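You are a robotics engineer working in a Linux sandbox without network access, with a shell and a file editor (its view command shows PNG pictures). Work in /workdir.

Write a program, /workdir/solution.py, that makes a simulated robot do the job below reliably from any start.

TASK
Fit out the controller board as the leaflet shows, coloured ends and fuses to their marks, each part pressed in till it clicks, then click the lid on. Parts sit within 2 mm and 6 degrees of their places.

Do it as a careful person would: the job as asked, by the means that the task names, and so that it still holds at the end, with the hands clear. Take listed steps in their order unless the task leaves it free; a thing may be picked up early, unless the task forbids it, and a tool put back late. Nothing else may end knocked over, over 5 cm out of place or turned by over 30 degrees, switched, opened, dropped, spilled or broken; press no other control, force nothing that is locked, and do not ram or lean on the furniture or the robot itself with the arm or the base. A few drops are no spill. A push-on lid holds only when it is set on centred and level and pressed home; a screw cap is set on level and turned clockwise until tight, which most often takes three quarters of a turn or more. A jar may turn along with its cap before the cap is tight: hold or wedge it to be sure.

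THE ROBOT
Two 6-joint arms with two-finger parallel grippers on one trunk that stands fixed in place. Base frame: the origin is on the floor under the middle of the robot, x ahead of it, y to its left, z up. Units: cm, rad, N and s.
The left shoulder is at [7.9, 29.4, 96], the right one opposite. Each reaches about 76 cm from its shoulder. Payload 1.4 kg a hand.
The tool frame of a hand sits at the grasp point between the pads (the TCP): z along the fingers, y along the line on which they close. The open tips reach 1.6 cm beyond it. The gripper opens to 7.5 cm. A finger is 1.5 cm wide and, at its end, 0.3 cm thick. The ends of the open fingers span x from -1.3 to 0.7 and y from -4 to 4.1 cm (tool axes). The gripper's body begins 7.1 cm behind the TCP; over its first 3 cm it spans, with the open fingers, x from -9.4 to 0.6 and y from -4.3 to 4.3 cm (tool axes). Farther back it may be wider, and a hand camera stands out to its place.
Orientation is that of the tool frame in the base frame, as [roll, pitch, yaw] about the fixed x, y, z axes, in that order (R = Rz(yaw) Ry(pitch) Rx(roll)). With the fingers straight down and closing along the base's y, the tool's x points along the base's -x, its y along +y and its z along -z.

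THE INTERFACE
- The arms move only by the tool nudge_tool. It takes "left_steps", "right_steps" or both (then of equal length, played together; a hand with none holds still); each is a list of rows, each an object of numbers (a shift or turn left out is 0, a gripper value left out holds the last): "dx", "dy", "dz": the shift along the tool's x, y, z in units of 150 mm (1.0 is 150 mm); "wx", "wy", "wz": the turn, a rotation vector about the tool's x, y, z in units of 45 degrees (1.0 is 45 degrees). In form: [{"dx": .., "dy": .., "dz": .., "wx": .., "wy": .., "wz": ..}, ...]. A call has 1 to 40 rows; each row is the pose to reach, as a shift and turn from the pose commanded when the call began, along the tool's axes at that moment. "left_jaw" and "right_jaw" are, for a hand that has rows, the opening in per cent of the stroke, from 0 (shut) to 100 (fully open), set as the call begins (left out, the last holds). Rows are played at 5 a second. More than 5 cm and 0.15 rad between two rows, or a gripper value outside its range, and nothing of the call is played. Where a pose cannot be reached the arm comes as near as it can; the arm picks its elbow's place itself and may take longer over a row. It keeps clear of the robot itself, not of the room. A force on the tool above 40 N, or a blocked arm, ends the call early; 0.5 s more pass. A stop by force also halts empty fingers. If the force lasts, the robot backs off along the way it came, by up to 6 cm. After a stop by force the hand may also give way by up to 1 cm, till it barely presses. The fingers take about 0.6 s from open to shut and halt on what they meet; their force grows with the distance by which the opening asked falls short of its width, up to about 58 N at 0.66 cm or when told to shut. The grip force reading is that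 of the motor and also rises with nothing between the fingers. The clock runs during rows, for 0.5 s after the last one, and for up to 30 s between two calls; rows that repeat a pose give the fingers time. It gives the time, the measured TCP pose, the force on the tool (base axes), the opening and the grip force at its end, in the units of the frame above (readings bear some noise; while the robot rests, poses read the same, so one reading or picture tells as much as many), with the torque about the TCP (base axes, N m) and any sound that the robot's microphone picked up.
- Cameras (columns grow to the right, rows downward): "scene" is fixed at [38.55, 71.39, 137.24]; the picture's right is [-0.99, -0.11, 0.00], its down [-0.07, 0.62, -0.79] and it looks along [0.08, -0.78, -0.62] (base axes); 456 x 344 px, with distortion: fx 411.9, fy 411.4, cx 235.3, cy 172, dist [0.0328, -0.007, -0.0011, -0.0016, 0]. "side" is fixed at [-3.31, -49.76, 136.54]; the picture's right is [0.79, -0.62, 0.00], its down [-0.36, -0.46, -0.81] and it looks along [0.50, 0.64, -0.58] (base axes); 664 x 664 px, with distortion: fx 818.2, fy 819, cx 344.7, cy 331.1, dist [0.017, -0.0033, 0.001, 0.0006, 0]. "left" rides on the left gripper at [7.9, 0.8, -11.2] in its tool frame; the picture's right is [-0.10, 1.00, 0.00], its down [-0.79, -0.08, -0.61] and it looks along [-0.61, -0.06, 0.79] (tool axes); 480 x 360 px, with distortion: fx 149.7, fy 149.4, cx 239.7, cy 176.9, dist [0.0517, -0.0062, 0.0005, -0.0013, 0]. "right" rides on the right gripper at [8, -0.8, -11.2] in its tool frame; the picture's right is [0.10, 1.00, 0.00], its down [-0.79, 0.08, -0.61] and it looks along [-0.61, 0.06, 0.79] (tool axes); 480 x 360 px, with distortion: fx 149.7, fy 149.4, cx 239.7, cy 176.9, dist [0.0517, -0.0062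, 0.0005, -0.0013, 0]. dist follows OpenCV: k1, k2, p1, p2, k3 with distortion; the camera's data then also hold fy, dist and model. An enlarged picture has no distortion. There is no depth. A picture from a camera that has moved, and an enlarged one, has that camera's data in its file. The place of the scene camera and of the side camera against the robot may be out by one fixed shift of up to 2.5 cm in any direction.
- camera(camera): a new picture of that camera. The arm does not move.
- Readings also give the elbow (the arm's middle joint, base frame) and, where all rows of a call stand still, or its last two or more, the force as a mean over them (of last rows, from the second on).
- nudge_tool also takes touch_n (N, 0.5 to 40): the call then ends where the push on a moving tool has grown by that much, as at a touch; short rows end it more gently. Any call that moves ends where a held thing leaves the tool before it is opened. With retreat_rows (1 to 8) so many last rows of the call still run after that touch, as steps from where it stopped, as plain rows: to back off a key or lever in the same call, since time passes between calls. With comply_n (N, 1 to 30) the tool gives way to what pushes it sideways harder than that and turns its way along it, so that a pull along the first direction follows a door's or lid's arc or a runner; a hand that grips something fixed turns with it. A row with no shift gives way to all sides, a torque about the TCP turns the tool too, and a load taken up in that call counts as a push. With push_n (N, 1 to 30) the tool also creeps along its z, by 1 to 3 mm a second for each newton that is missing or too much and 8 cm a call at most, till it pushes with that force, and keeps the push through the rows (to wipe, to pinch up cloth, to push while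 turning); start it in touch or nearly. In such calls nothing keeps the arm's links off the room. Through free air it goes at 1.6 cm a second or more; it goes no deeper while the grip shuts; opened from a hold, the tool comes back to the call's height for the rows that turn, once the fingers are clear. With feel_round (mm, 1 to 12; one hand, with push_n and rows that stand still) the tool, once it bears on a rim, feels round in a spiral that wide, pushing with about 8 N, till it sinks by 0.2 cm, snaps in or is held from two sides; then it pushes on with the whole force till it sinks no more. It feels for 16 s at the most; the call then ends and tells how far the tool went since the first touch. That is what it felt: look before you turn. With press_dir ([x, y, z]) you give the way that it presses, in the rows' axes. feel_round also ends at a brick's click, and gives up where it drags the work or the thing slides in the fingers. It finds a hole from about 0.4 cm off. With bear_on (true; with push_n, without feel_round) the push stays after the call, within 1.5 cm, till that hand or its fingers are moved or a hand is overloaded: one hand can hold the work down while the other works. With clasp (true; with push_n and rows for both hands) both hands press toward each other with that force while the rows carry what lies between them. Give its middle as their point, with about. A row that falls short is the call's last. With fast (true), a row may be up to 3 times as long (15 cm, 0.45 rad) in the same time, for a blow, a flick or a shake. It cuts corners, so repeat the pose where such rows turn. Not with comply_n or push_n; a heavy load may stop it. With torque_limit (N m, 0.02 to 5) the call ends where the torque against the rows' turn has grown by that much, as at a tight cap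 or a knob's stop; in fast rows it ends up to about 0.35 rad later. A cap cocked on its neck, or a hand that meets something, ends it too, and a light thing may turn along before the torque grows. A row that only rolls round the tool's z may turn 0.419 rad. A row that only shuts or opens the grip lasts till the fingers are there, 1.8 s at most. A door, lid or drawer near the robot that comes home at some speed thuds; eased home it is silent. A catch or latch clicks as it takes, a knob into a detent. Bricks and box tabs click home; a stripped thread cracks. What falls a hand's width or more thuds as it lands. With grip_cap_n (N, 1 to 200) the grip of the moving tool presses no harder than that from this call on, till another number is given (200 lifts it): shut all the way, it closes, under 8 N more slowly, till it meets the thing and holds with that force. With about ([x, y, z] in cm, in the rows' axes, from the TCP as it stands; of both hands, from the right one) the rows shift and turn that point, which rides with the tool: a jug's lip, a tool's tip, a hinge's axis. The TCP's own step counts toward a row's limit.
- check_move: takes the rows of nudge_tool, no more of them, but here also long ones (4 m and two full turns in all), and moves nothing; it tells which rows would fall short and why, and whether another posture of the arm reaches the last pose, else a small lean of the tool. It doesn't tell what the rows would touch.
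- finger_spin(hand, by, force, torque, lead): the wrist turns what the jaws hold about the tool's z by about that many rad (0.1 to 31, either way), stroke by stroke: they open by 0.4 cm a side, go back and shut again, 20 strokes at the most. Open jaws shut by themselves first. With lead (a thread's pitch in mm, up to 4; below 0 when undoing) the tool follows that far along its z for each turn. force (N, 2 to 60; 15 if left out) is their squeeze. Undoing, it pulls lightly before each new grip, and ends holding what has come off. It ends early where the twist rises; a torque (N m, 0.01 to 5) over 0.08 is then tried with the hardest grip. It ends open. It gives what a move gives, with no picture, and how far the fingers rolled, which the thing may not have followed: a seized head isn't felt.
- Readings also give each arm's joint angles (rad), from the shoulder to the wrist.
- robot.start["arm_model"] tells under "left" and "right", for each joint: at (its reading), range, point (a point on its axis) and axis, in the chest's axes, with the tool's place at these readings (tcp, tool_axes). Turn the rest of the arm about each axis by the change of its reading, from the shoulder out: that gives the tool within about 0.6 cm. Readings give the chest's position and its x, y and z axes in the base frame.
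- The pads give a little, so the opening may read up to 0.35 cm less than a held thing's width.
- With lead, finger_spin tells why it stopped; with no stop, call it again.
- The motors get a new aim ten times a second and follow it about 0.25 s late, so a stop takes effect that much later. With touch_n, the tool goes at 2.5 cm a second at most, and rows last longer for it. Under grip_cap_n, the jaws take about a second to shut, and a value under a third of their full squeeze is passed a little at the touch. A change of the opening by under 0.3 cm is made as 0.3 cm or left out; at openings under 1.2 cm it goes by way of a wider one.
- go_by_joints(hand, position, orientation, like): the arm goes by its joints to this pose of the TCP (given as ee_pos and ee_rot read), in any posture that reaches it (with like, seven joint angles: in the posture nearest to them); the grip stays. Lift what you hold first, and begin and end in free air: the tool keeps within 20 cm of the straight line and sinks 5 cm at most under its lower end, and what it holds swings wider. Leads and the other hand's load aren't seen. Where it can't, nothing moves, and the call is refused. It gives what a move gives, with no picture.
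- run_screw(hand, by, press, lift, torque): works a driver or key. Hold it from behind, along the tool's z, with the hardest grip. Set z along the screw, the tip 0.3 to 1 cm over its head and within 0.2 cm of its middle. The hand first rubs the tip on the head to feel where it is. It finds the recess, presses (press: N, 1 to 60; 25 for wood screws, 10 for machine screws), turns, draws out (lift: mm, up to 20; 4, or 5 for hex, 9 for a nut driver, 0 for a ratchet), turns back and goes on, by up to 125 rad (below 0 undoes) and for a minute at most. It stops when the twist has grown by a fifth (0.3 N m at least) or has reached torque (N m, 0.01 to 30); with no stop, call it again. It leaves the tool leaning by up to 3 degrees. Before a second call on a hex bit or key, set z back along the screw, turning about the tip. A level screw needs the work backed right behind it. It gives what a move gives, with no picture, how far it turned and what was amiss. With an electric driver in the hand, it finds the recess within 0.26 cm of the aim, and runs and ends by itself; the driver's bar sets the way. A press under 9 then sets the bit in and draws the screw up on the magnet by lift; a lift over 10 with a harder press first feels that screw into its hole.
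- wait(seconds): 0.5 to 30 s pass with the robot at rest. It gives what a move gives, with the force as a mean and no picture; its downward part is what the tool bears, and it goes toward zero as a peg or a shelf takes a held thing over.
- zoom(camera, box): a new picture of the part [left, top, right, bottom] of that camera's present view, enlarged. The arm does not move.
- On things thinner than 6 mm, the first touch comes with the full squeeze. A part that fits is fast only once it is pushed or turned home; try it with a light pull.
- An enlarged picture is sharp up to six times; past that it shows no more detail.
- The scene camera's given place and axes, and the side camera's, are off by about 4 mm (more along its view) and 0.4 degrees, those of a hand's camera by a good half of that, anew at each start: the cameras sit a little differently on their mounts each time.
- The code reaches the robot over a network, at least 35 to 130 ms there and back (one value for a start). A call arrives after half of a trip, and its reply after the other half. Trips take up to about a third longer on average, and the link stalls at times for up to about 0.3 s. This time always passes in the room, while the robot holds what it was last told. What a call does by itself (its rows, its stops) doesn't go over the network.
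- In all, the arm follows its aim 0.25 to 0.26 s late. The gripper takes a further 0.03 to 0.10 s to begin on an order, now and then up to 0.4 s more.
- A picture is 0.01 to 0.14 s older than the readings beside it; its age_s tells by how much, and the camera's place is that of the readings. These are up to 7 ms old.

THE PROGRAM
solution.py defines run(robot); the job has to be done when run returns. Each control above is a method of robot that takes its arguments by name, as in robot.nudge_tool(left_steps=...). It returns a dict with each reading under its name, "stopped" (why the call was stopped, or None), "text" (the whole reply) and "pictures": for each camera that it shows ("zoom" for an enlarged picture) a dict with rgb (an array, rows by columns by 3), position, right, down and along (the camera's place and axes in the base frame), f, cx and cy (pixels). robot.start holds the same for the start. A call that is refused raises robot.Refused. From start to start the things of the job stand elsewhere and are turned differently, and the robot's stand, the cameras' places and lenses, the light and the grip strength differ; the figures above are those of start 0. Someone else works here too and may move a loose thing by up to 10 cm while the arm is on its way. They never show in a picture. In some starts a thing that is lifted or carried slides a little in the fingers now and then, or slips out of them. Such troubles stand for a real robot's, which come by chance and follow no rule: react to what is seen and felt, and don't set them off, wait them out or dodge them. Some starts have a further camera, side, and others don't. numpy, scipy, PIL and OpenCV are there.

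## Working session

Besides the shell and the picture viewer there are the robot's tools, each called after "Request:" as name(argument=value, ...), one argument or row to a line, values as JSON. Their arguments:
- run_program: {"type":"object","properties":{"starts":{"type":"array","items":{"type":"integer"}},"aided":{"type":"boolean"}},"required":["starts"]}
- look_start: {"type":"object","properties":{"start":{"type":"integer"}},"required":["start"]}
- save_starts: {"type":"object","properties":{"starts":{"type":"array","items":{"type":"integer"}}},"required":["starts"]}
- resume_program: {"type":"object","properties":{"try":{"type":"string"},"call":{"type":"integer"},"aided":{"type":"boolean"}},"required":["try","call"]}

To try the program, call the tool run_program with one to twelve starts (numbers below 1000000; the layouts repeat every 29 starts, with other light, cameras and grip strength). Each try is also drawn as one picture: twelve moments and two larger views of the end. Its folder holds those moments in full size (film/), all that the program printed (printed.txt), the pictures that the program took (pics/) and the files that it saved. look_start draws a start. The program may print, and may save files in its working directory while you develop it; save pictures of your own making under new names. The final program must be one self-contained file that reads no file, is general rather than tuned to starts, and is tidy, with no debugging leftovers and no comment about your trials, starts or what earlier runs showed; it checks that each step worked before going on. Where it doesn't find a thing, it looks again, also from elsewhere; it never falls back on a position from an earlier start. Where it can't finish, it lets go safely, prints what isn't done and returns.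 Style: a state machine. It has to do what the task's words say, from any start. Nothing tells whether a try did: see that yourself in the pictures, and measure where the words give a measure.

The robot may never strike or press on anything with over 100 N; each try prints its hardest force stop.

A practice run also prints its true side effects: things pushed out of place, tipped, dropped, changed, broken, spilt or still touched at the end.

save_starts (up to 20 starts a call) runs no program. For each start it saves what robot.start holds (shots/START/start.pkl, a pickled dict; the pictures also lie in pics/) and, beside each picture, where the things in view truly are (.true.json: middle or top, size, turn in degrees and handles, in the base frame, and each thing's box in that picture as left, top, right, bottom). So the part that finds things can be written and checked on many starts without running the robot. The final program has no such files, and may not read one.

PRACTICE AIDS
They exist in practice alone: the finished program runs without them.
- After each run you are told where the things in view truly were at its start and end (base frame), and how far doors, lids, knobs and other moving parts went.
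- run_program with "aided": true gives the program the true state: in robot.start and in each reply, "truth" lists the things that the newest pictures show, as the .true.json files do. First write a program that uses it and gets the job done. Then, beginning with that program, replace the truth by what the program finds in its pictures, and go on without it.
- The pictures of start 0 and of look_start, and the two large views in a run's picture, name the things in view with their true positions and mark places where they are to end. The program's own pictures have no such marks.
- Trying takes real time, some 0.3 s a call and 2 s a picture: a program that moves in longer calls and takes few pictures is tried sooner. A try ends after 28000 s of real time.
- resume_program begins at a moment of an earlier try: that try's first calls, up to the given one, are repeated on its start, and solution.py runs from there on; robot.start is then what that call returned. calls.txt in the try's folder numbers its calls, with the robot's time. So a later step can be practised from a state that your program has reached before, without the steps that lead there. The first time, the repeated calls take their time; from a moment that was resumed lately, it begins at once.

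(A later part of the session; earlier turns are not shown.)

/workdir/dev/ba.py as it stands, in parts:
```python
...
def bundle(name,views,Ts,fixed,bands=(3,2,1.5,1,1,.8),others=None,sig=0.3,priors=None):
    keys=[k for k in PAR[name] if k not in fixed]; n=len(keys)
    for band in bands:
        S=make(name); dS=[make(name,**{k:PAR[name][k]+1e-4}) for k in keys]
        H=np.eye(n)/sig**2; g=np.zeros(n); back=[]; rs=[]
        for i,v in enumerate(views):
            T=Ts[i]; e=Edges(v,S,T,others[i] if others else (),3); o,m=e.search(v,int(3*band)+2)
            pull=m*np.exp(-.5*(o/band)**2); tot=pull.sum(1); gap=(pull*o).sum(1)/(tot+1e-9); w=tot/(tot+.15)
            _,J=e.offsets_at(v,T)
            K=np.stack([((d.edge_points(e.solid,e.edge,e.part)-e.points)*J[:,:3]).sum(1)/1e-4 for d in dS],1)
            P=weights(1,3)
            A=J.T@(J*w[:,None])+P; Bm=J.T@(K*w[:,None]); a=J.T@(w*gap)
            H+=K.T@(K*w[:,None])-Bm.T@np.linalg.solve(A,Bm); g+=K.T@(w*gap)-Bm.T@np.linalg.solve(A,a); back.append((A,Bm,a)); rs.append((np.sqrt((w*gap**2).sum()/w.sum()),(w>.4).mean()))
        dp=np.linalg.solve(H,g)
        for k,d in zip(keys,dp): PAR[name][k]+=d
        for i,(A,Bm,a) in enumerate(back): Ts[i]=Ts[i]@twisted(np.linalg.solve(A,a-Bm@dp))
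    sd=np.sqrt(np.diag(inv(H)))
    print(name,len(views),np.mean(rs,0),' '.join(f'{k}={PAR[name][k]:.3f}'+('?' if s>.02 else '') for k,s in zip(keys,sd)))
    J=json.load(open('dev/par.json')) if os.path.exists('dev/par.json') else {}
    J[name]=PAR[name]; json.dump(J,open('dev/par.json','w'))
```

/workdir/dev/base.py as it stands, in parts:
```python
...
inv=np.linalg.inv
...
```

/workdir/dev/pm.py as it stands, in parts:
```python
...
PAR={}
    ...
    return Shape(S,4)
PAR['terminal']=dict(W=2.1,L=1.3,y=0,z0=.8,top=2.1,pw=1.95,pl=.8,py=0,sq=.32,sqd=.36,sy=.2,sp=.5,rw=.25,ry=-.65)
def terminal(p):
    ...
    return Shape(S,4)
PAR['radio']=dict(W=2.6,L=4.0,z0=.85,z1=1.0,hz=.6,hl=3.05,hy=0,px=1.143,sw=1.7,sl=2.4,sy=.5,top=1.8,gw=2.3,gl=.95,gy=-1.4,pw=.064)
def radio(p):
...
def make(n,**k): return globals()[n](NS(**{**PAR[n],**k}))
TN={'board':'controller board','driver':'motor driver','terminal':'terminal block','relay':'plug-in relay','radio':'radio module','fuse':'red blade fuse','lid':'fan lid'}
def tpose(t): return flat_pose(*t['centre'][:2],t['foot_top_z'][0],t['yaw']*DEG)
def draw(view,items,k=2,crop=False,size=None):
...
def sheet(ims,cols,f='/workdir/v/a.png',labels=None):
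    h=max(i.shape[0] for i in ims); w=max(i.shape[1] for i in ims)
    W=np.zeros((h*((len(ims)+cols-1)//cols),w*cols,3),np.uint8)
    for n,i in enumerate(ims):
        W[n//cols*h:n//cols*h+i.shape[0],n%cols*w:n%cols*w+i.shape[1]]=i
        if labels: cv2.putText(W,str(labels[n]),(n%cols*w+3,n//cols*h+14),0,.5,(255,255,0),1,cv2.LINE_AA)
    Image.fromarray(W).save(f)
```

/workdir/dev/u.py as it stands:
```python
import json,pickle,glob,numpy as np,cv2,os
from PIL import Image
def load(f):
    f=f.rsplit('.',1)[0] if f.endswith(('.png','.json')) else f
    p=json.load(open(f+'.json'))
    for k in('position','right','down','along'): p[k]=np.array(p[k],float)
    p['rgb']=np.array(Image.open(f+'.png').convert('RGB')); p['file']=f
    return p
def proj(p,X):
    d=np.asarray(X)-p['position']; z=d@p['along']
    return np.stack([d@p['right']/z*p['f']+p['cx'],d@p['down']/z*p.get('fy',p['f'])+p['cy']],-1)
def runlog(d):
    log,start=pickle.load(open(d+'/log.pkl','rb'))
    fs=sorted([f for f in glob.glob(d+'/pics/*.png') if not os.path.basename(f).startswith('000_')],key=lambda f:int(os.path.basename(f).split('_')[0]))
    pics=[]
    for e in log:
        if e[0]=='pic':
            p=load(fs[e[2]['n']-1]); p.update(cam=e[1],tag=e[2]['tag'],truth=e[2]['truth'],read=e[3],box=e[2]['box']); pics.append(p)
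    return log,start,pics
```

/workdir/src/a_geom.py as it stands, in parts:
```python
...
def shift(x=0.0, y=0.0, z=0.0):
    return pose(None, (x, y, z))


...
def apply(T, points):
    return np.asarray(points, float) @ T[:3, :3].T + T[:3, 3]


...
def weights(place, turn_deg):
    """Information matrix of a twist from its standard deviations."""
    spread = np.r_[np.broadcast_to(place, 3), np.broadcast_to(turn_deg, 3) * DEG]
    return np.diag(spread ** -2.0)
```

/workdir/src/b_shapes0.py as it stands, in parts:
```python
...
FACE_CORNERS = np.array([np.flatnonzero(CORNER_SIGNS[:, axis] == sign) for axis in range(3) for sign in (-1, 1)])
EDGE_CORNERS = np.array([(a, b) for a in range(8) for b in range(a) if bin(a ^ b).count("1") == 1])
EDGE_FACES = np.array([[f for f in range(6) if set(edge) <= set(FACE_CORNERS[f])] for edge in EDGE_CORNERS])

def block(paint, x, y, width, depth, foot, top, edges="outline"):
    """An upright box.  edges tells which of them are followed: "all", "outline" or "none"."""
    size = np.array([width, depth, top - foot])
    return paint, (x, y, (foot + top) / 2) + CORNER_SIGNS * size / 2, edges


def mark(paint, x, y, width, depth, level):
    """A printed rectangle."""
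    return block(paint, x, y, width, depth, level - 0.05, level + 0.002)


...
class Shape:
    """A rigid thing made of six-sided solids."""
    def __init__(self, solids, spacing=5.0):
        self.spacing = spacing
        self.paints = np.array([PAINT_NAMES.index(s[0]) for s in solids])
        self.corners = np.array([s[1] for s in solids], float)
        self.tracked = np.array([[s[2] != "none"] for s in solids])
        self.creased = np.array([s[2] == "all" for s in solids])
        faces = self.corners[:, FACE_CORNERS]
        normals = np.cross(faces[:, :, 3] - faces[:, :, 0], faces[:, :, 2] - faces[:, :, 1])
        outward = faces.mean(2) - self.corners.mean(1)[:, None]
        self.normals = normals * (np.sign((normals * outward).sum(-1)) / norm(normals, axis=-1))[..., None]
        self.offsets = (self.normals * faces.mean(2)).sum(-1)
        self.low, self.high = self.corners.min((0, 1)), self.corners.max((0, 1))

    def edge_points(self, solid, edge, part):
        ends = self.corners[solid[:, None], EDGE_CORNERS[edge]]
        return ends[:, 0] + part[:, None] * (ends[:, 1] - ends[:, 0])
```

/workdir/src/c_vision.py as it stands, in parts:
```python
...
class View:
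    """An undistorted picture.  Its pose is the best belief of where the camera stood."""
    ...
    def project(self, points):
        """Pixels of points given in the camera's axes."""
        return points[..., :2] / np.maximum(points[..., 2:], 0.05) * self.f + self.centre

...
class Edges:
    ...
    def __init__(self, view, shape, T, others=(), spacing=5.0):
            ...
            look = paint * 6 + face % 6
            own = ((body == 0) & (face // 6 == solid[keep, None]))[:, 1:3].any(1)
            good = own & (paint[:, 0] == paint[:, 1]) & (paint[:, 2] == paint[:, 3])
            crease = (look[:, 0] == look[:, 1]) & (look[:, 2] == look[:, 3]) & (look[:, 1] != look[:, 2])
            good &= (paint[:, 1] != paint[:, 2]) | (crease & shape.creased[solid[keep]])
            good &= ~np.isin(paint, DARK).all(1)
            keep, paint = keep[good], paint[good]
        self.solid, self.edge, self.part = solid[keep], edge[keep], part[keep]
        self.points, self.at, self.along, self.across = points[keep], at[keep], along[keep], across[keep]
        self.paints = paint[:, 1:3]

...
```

View /workdir/v/a.png

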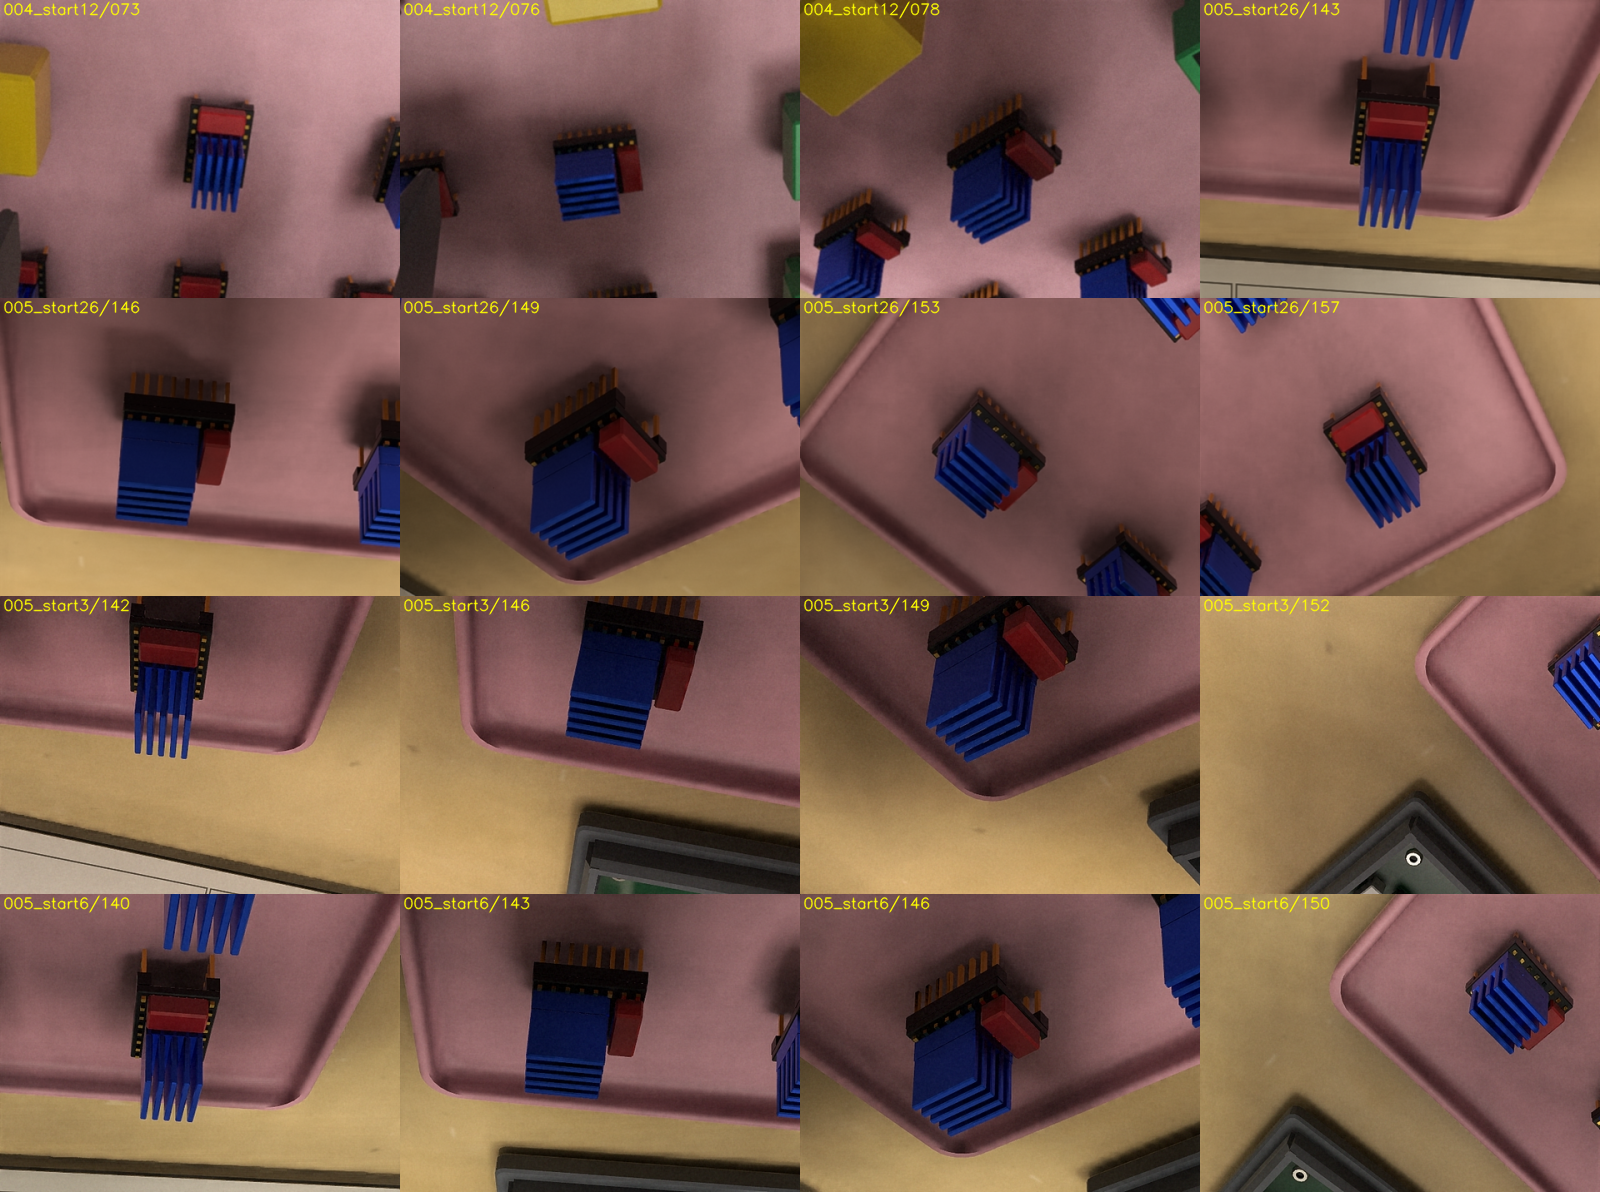

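```bash
cd /workdir && cat > v/t6.py <<'E'
import sys; sys.path.insert(0,'/workdir/dev')
from ba import *
name=sys.argv[1]; fixed=sys.argv[2].split(',') if len(sys.argv)>2 else None
V=[];Ts=[];lab=[]
S=make(name)
for r in ['004_start12','005_start26','005_start3','005_start6']:
    log,start,pics=runlog('runs/'+r)
    t=[t for t in start['truth'] if t['name']==TN[name]][-1 if r[:3]=='004' else 0]
    for p in pics:
        if p['tag']==TN[name]:
            v=View(p); G=inv(v.pose)@tpose(t); best=None
            for dx in(-2,0,2):
              for dy in(-2,0,2):
                f=fit(v,S,shift(dx,dy)@G,weights(1,4),(),1.5,(7,4,2,1.2))
                if best is None or f.count>best.count: best=f
            V.append(v);Ts.append(best.T);lab.append('%.2f %d'%(best.share,best.count))
if fixed:
    ok=[i for i,l in enumerate(lab) if float(l[:4])>float(sys.argv[3])]
    T2=[Ts[i] for i in ok]
    bundle(name,[V[i] for i in ok],T2,fixed)
    for i,T in zip(ok,T2): Ts[i]=T
    S=make(name)
sheet([draw(v,[(S,T,())],3,True,380) for v,T in zip(V,Ts)][:18][-16:],4,labels=lab[-16:])
E
python3 v/t6.py driver top,px,pw 0.5
```

```text
driver 4 [0.552 0.715] W=1.467? L=2.050 z0=0.867 z1=1.017 hz=0.608 hw=0.236 sw=1.062 sl=1.232 sy=0.216 ft=0.110? sb=1.300? rw=1.040 rl=0.478 ry=-0.762 rz=1.388
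```

View /workdir/v/a.png

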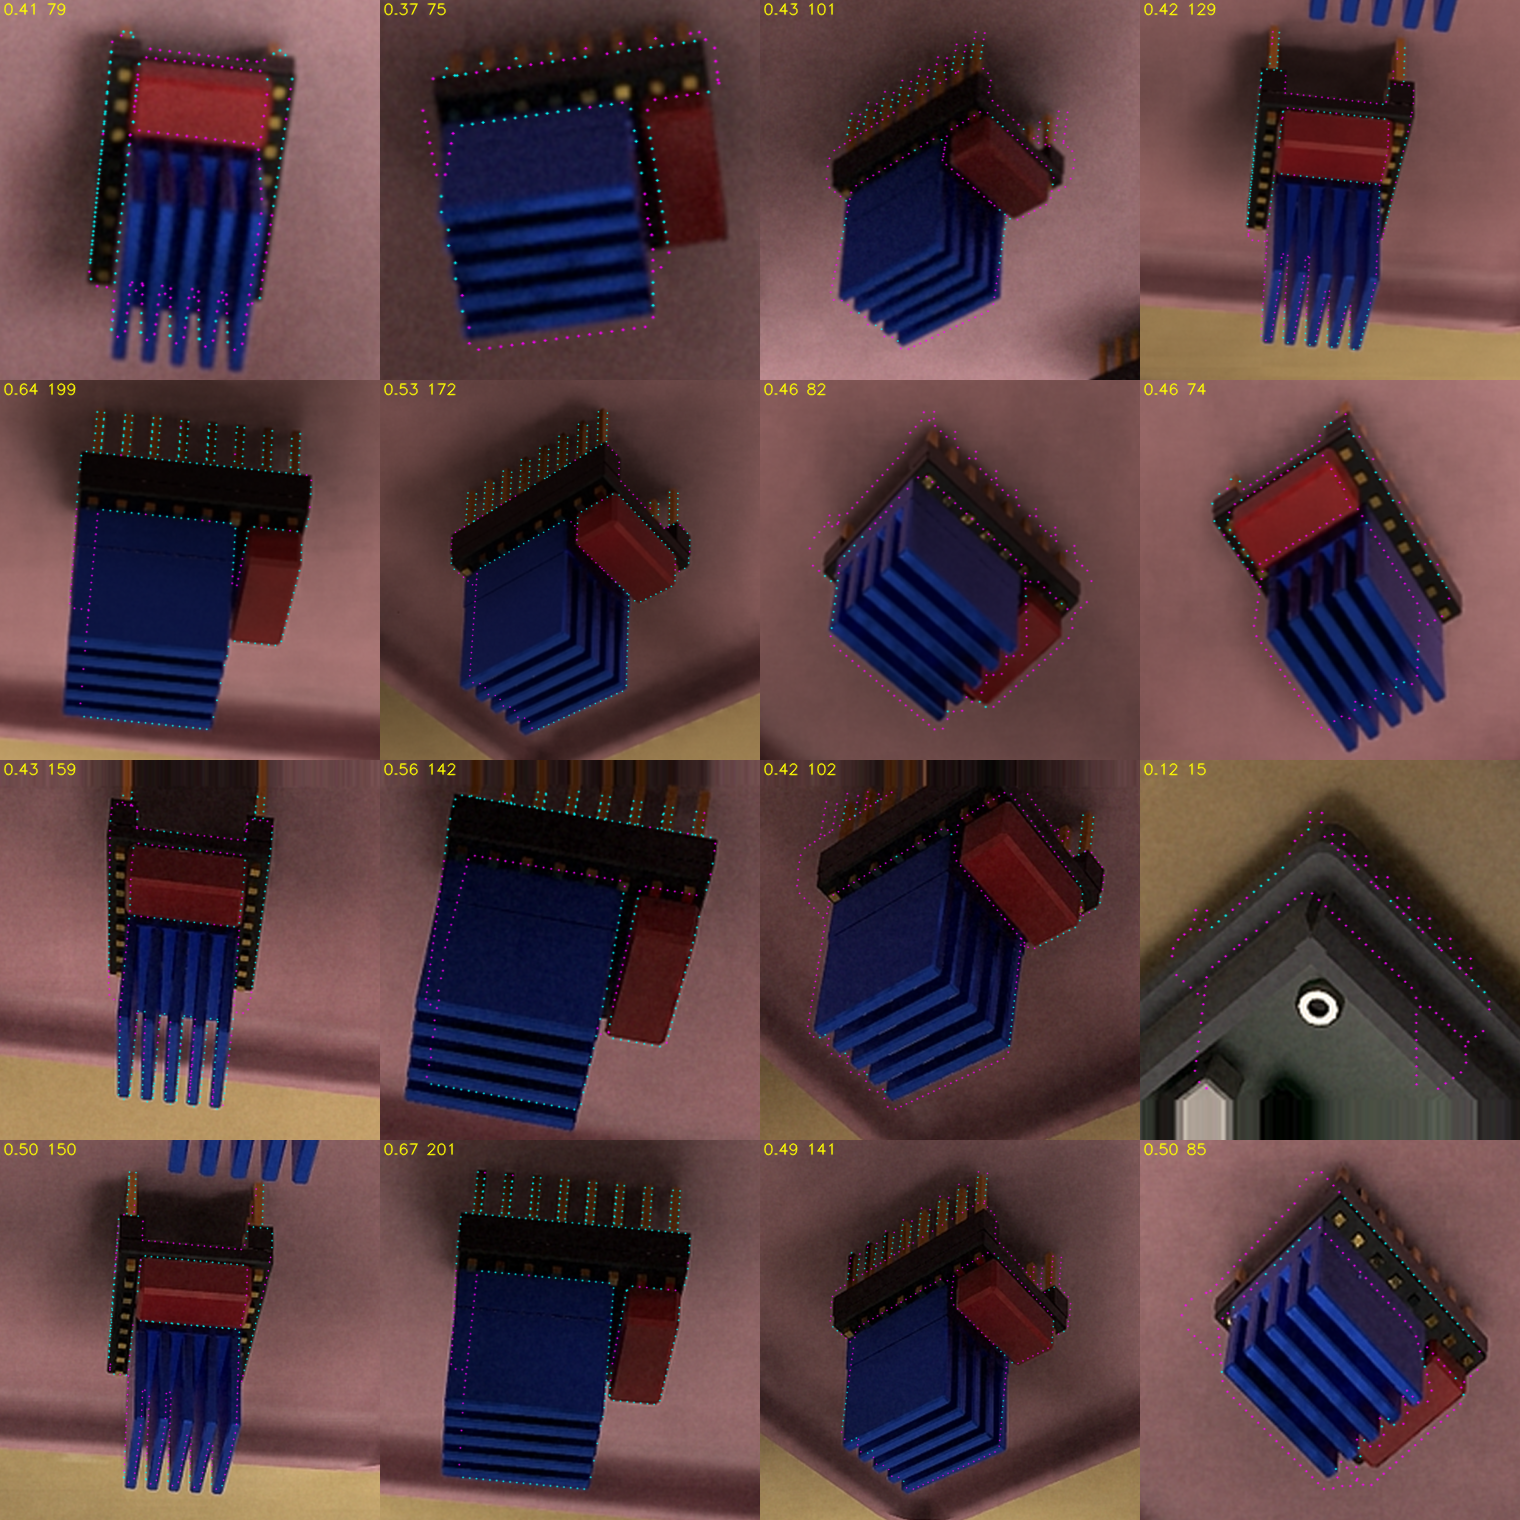

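```bash
cd /workdir && cat > v/setp.py <<'E'
import json,sys
J=json.load(open('/workdir/dev/par.json'))
d=J.setdefault(sys.argv[1],{})
for a in sys.argv[2:]:
    k,v=a.split('='); d[k]=float(v)
json.dump(J,open('/workdir/dev/par.json','w'))
E
python3 v/setp.py driver sl=1.4 sy=0.3 W=1.52 sw=1.08; sed -i 's/(7,4,2,1.2))/(10,7,5,3,2,1.2))/' v/t6.py; python3 v/t6.py driver top,px,pw,sb 0.55;  python3 v/t6.py driver top,px,pw,sb 0.6
```

```text
driver 14 [0.416 0.791] W=1.511 L=2.052 z0=0.865 z1=1.021 hz=0.601 hw=0.232 sw=1.073 sl=1.393 sy=0.302 ft=0.113 rw=1.079 rl=0.478 ry=-0.761 rz=1.388
driver 13 [0.42  0.808] W=1.510 L=2.051 z0=0.864 z1=1.021 hz=0.600 hw=0.230 sw=1.073 sl=1.393 sy=0.301 ft=0.113 rw=1.076 rl=0.479 ry=-0.762 rz=1.388
```

View /workdir/v/a.png

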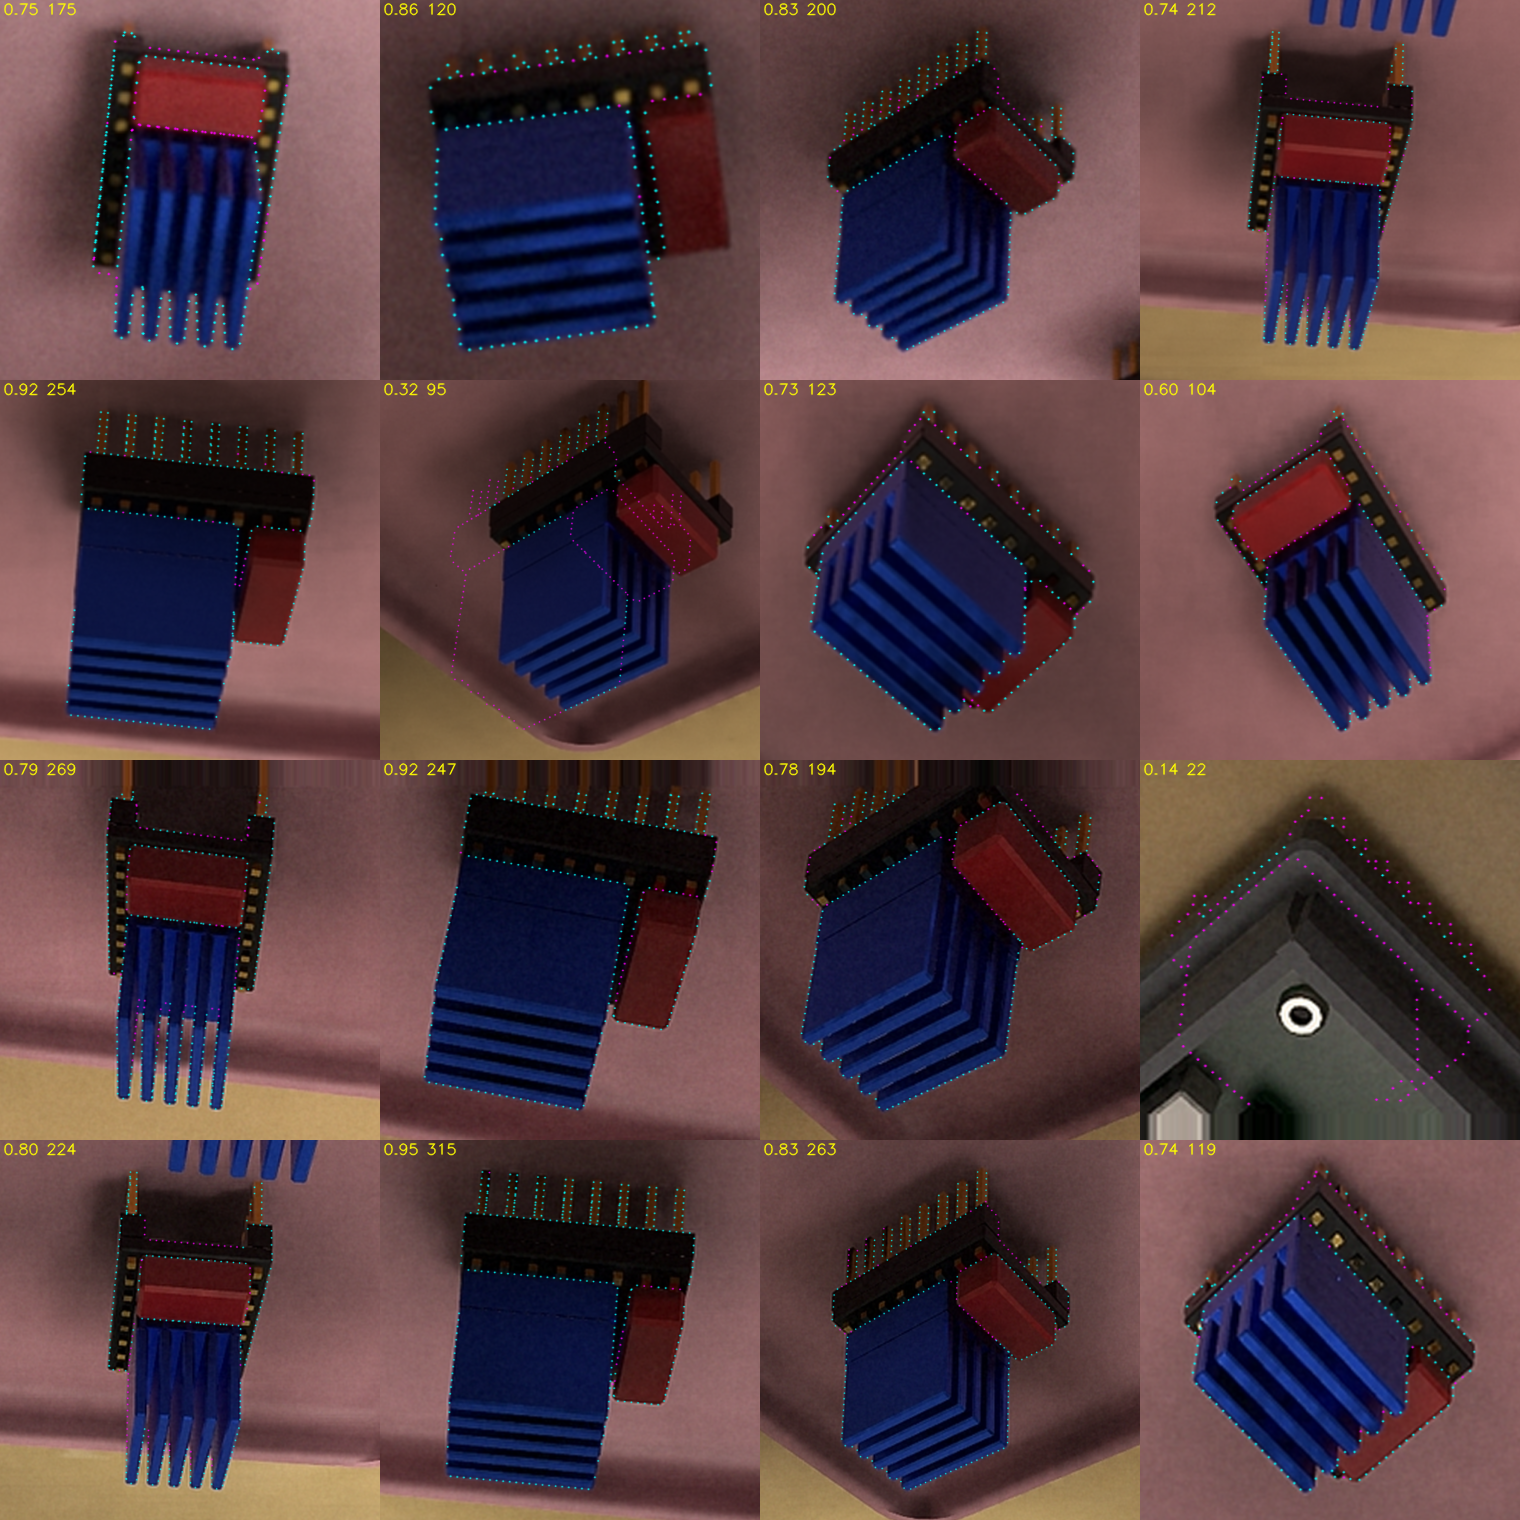

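```bash
cd /workdir && sed -i 's/True,380/True,330/' v/t6.py; python3 v/t6.py terminal top,W 0.35; cp v/a.png v/b.png;  python3 v/t6.py relay top,W 0.35
```

```text
terminal 18 [0.503 0.744] L=1.349 y=-0.074? z0=0.880 pw=1.955 pl=0.674 py=0.038? sq=0.362 sqd=0.434 sy=0.139? sp=0.525 rw=0.300 ry=-0.529?
relay 18 [0.369 0.89 ] L=2.331 z0=0.596 c=-0.008 bx=0.600? by=0.500? bw=0.500?
```

View /workdir/v/b.png

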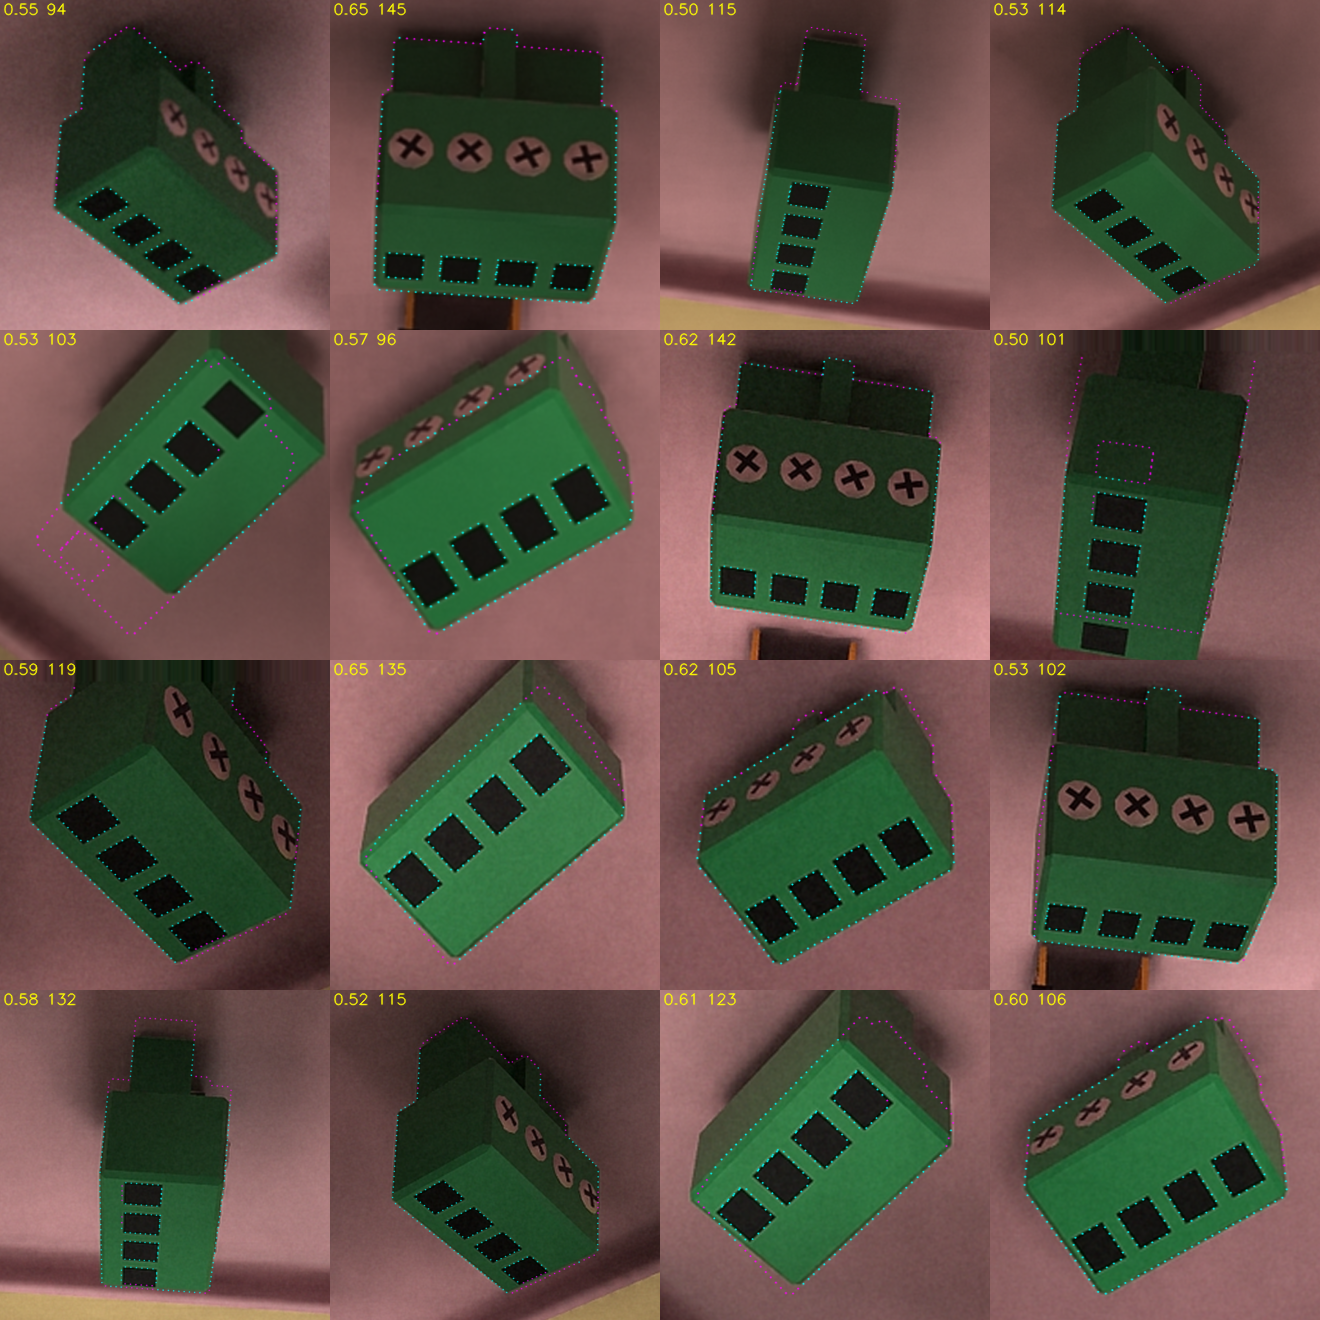

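View /workdir/v/a.png

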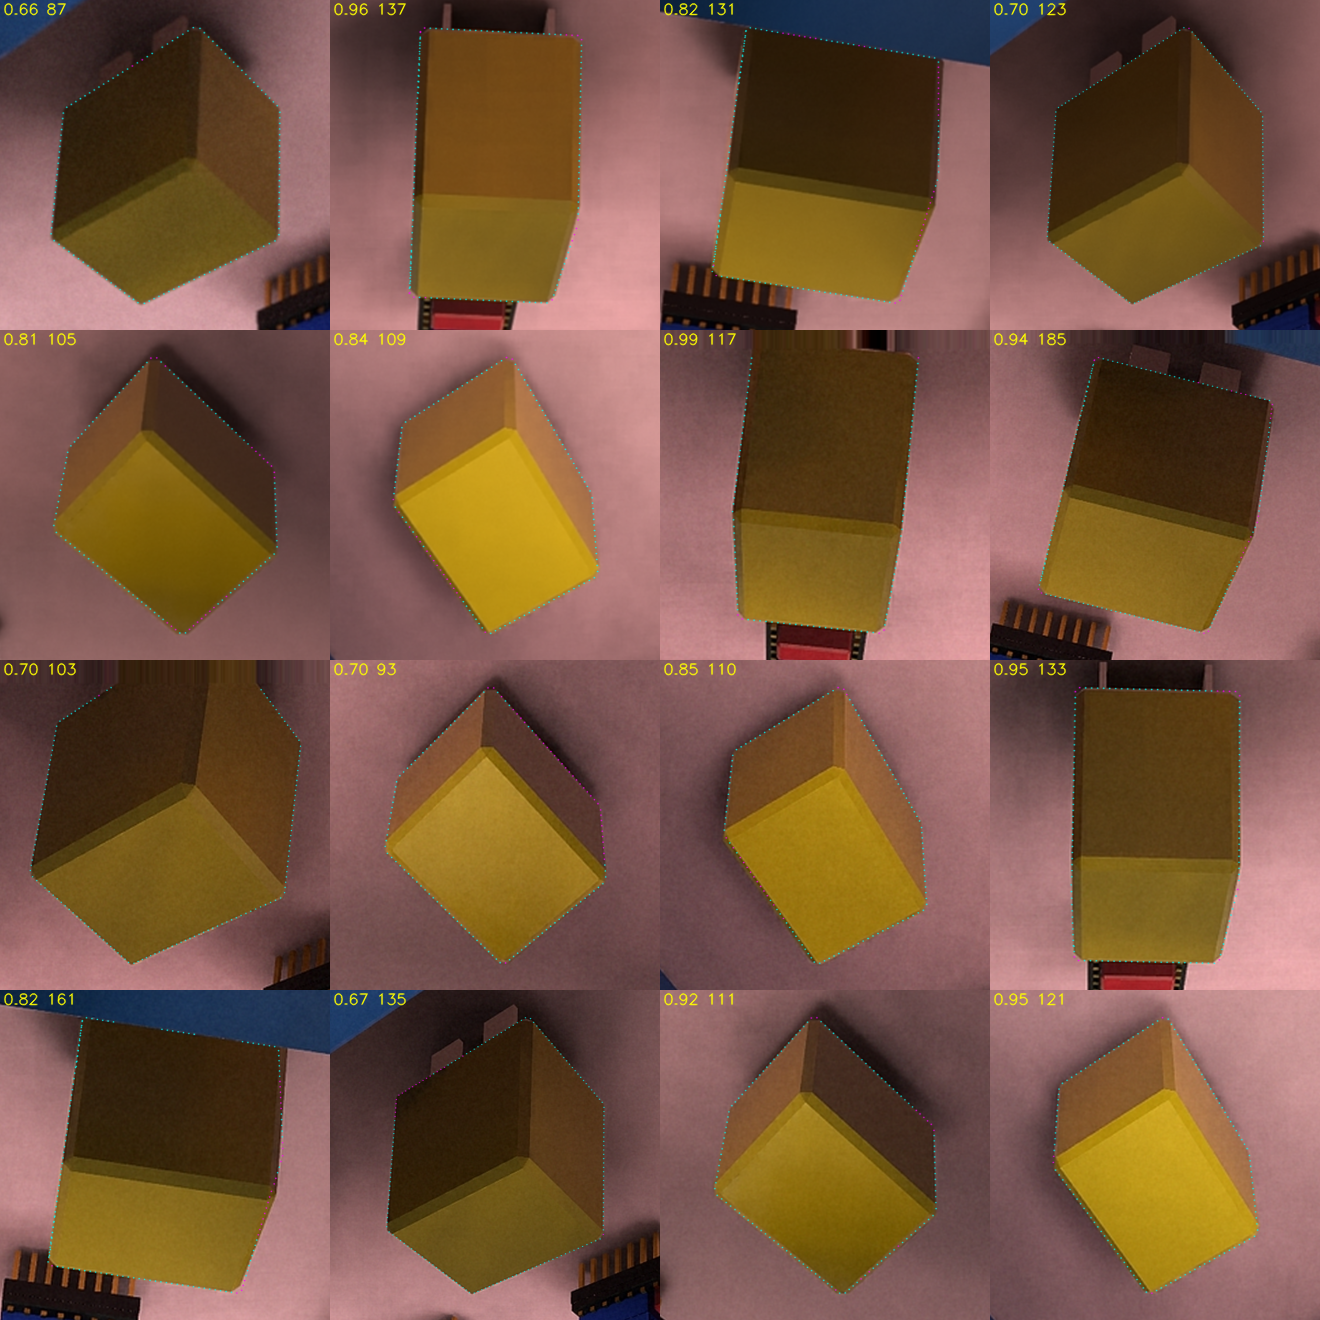

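```bash
cd /workdir && python3 - <<'E'
import re
s=open('src/b_shapes0.py').read()
s=s.replace('''def block(paint, x, y, width, depth, foot, top, edges="outline"):''','''def block(paint, x, y, width, depth, foot, top, edges="outline", bevel=0.0):''')
s=s.replace('''CORNER_SIGNS * size / 2, edges
''','''CORNER_SIGNS * size / 2, edges, bevel
''')
s=s.replace('''        faces = self.corners[:, FACE_CORNERS]
''','''        self.bevels = np.array([s[3] for s in solids])
        faces = self.corners[:, FACE_CORNERS]
''')
s=s.replace('''    def edge_points(self, solid, edge, part):
        ends = self.corners[solid[:, None], EDGE_CORNERS[edge]]
        return ends[:, 0] + part[:, None] * (ends[:, 1] - ends[:, 0])
''','''    def edge_points(self, solid, edge, part, eye=None):
        """Points along edges; given an eye, drawn in to where it sees the outline of a bevel."""
        ends = self.corners[solid[:, None], EDGE_CORNERS[edge]]
        points = ends[:, 0] + part[:, None] * (ends[:, 1] - ends[:, 0])
        if eye is None:
            return points
        normals = self.normals[solid[:, None], EDGE_FACES[edge]]
        squarest = abs((normals * (points - eye)[:, None]).sum(-1)).argmax(1)
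        return points - self.bevels[solid, None] * normals[np.arange(len(solid)), squarest]
''')
open('src/b_shapes0.py','w').write(s)
s=open('src/c_vision.py').read()
s=s.replace('''        self.points, self.at, self.along, self.across = points[keep], at[keep], along[keep], across[keep]
''','''        self.points = shape.edge_points(self.solid, self.edge, self.part, inv(T)[:3, 3])
        self.at, self.along, self.across = view.project(apply(T, self.points)), along[keep], across[keep]
''')
open('src/c_vision.py','w').write(s)
s=open('dev/ba.py').read()
s=s.replace("d.edge_points(e.solid,e.edge,e.part)","d.edge_points(e.solid,e.edge,e.part,inv(T)[:3,3])")
open('dev/ba.py','w').write(s)
s=open('dev/pm.py').read()
a=s.index("PAR['terminal']"); b=s.index("PAR['radio']")
s=s[:a]+'''PAR['terminal']=dict(W=2.1,L=1.3,y=0,z0=.8,top=2.1,pw=1.95,pl=.8,py=0,sq=.32,sqd=.36,sy=.2,sp=.5,rw=.25,ry=-.65,c=.08,c2=.03,zb=0)
def terminal(p):
    S=[block('green',0,p.y,p.W,p.L,p.z0,p.top,bevel=p.c),block('green',0,p.py,p.pw,p.pl,p.zb,p.z0,bevel=p.c2),block('green',0,p.ry/2,p.rw,-p.ry,p.zb,p.z0)]+[mark('black',(i-1.5)*p.sp,p.sy,p.sq,p.sqd,p.top) for i in range(4)]
    return Shape(S,4)
PAR['relay']=dict(W=1.8,L=2.3,z0=.7,top=2.8,c=.08,bx=.6,by=.5,bw=.5)
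def relay(p):
    S=[block('yellow',0,0,p.W,p.L,p.z0,p.top,bevel=p.c)]+[block('metal',s*p.bx,t*p.by,.08,p.bw,0,p.z0,'none') for s in(-1,1) for t in(-1,1)]
    return Shape(S,4)
'''+s[b:]
open('dev/pm.py','w').write(s)
E
python3 v/setp.py relay c=0.1 z0=0.6; python3 v/setp.py terminal py=0 y=-0.1 sy=0.11 ry=-0.56 sp=0.508 z0=0.9 pw=1.9
python3 v/t6.py relay top,W,bx,by,bw 0.6; python3 v/t6.py terminal top,sp,py 0.5;python3 v/t6.py terminal top,sp,py 0.65; python3 v/t6.py radio top,W,px,pw 0.3;  cp v/a.png v/b.png; python3 v/t6.py fuse top,W 0.3
```

```text
relay 18 [0.323 0.894] L=2.304 z0=0.605 c=0.104
terminal 18 [0.411 0.807] W=2.061 L=1.376 y=-0.102 z0=0.910 pw=1.880 pl=0.701 sq=0.350 sqd=0.427 sy=0.101 rw=0.282 ry=-0.555 c=0.059 c2=0.018 zb=0.102
terminal 17 [0.378 0.826] W=2.076 L=1.398 y=-0.112 z0=0.888 pw=1.899 pl=0.708 sq=0.350 sqd=0.434 sy=0.085 rw=0.283 ry=-0.559 c=0.067 c2=0.019 zb=0.076
radio 17 [0.473 0.74 ] L=3.984 z0=0.824 z1=1.006 hz=0.588 hl=3.111 hy=0.104 sw=1.740 sl=2.352 sy=0.500 gw=2.232 gl=0.921 gy=-1.452
fuse 18 [0.325 0.96 ] L=0.515 cz=1.777 bw=1.833 bl=0.383 z0=0.731 hw=2.375 hy=0.319 hd=0.381 hz=0.691 hz0=0.013
```

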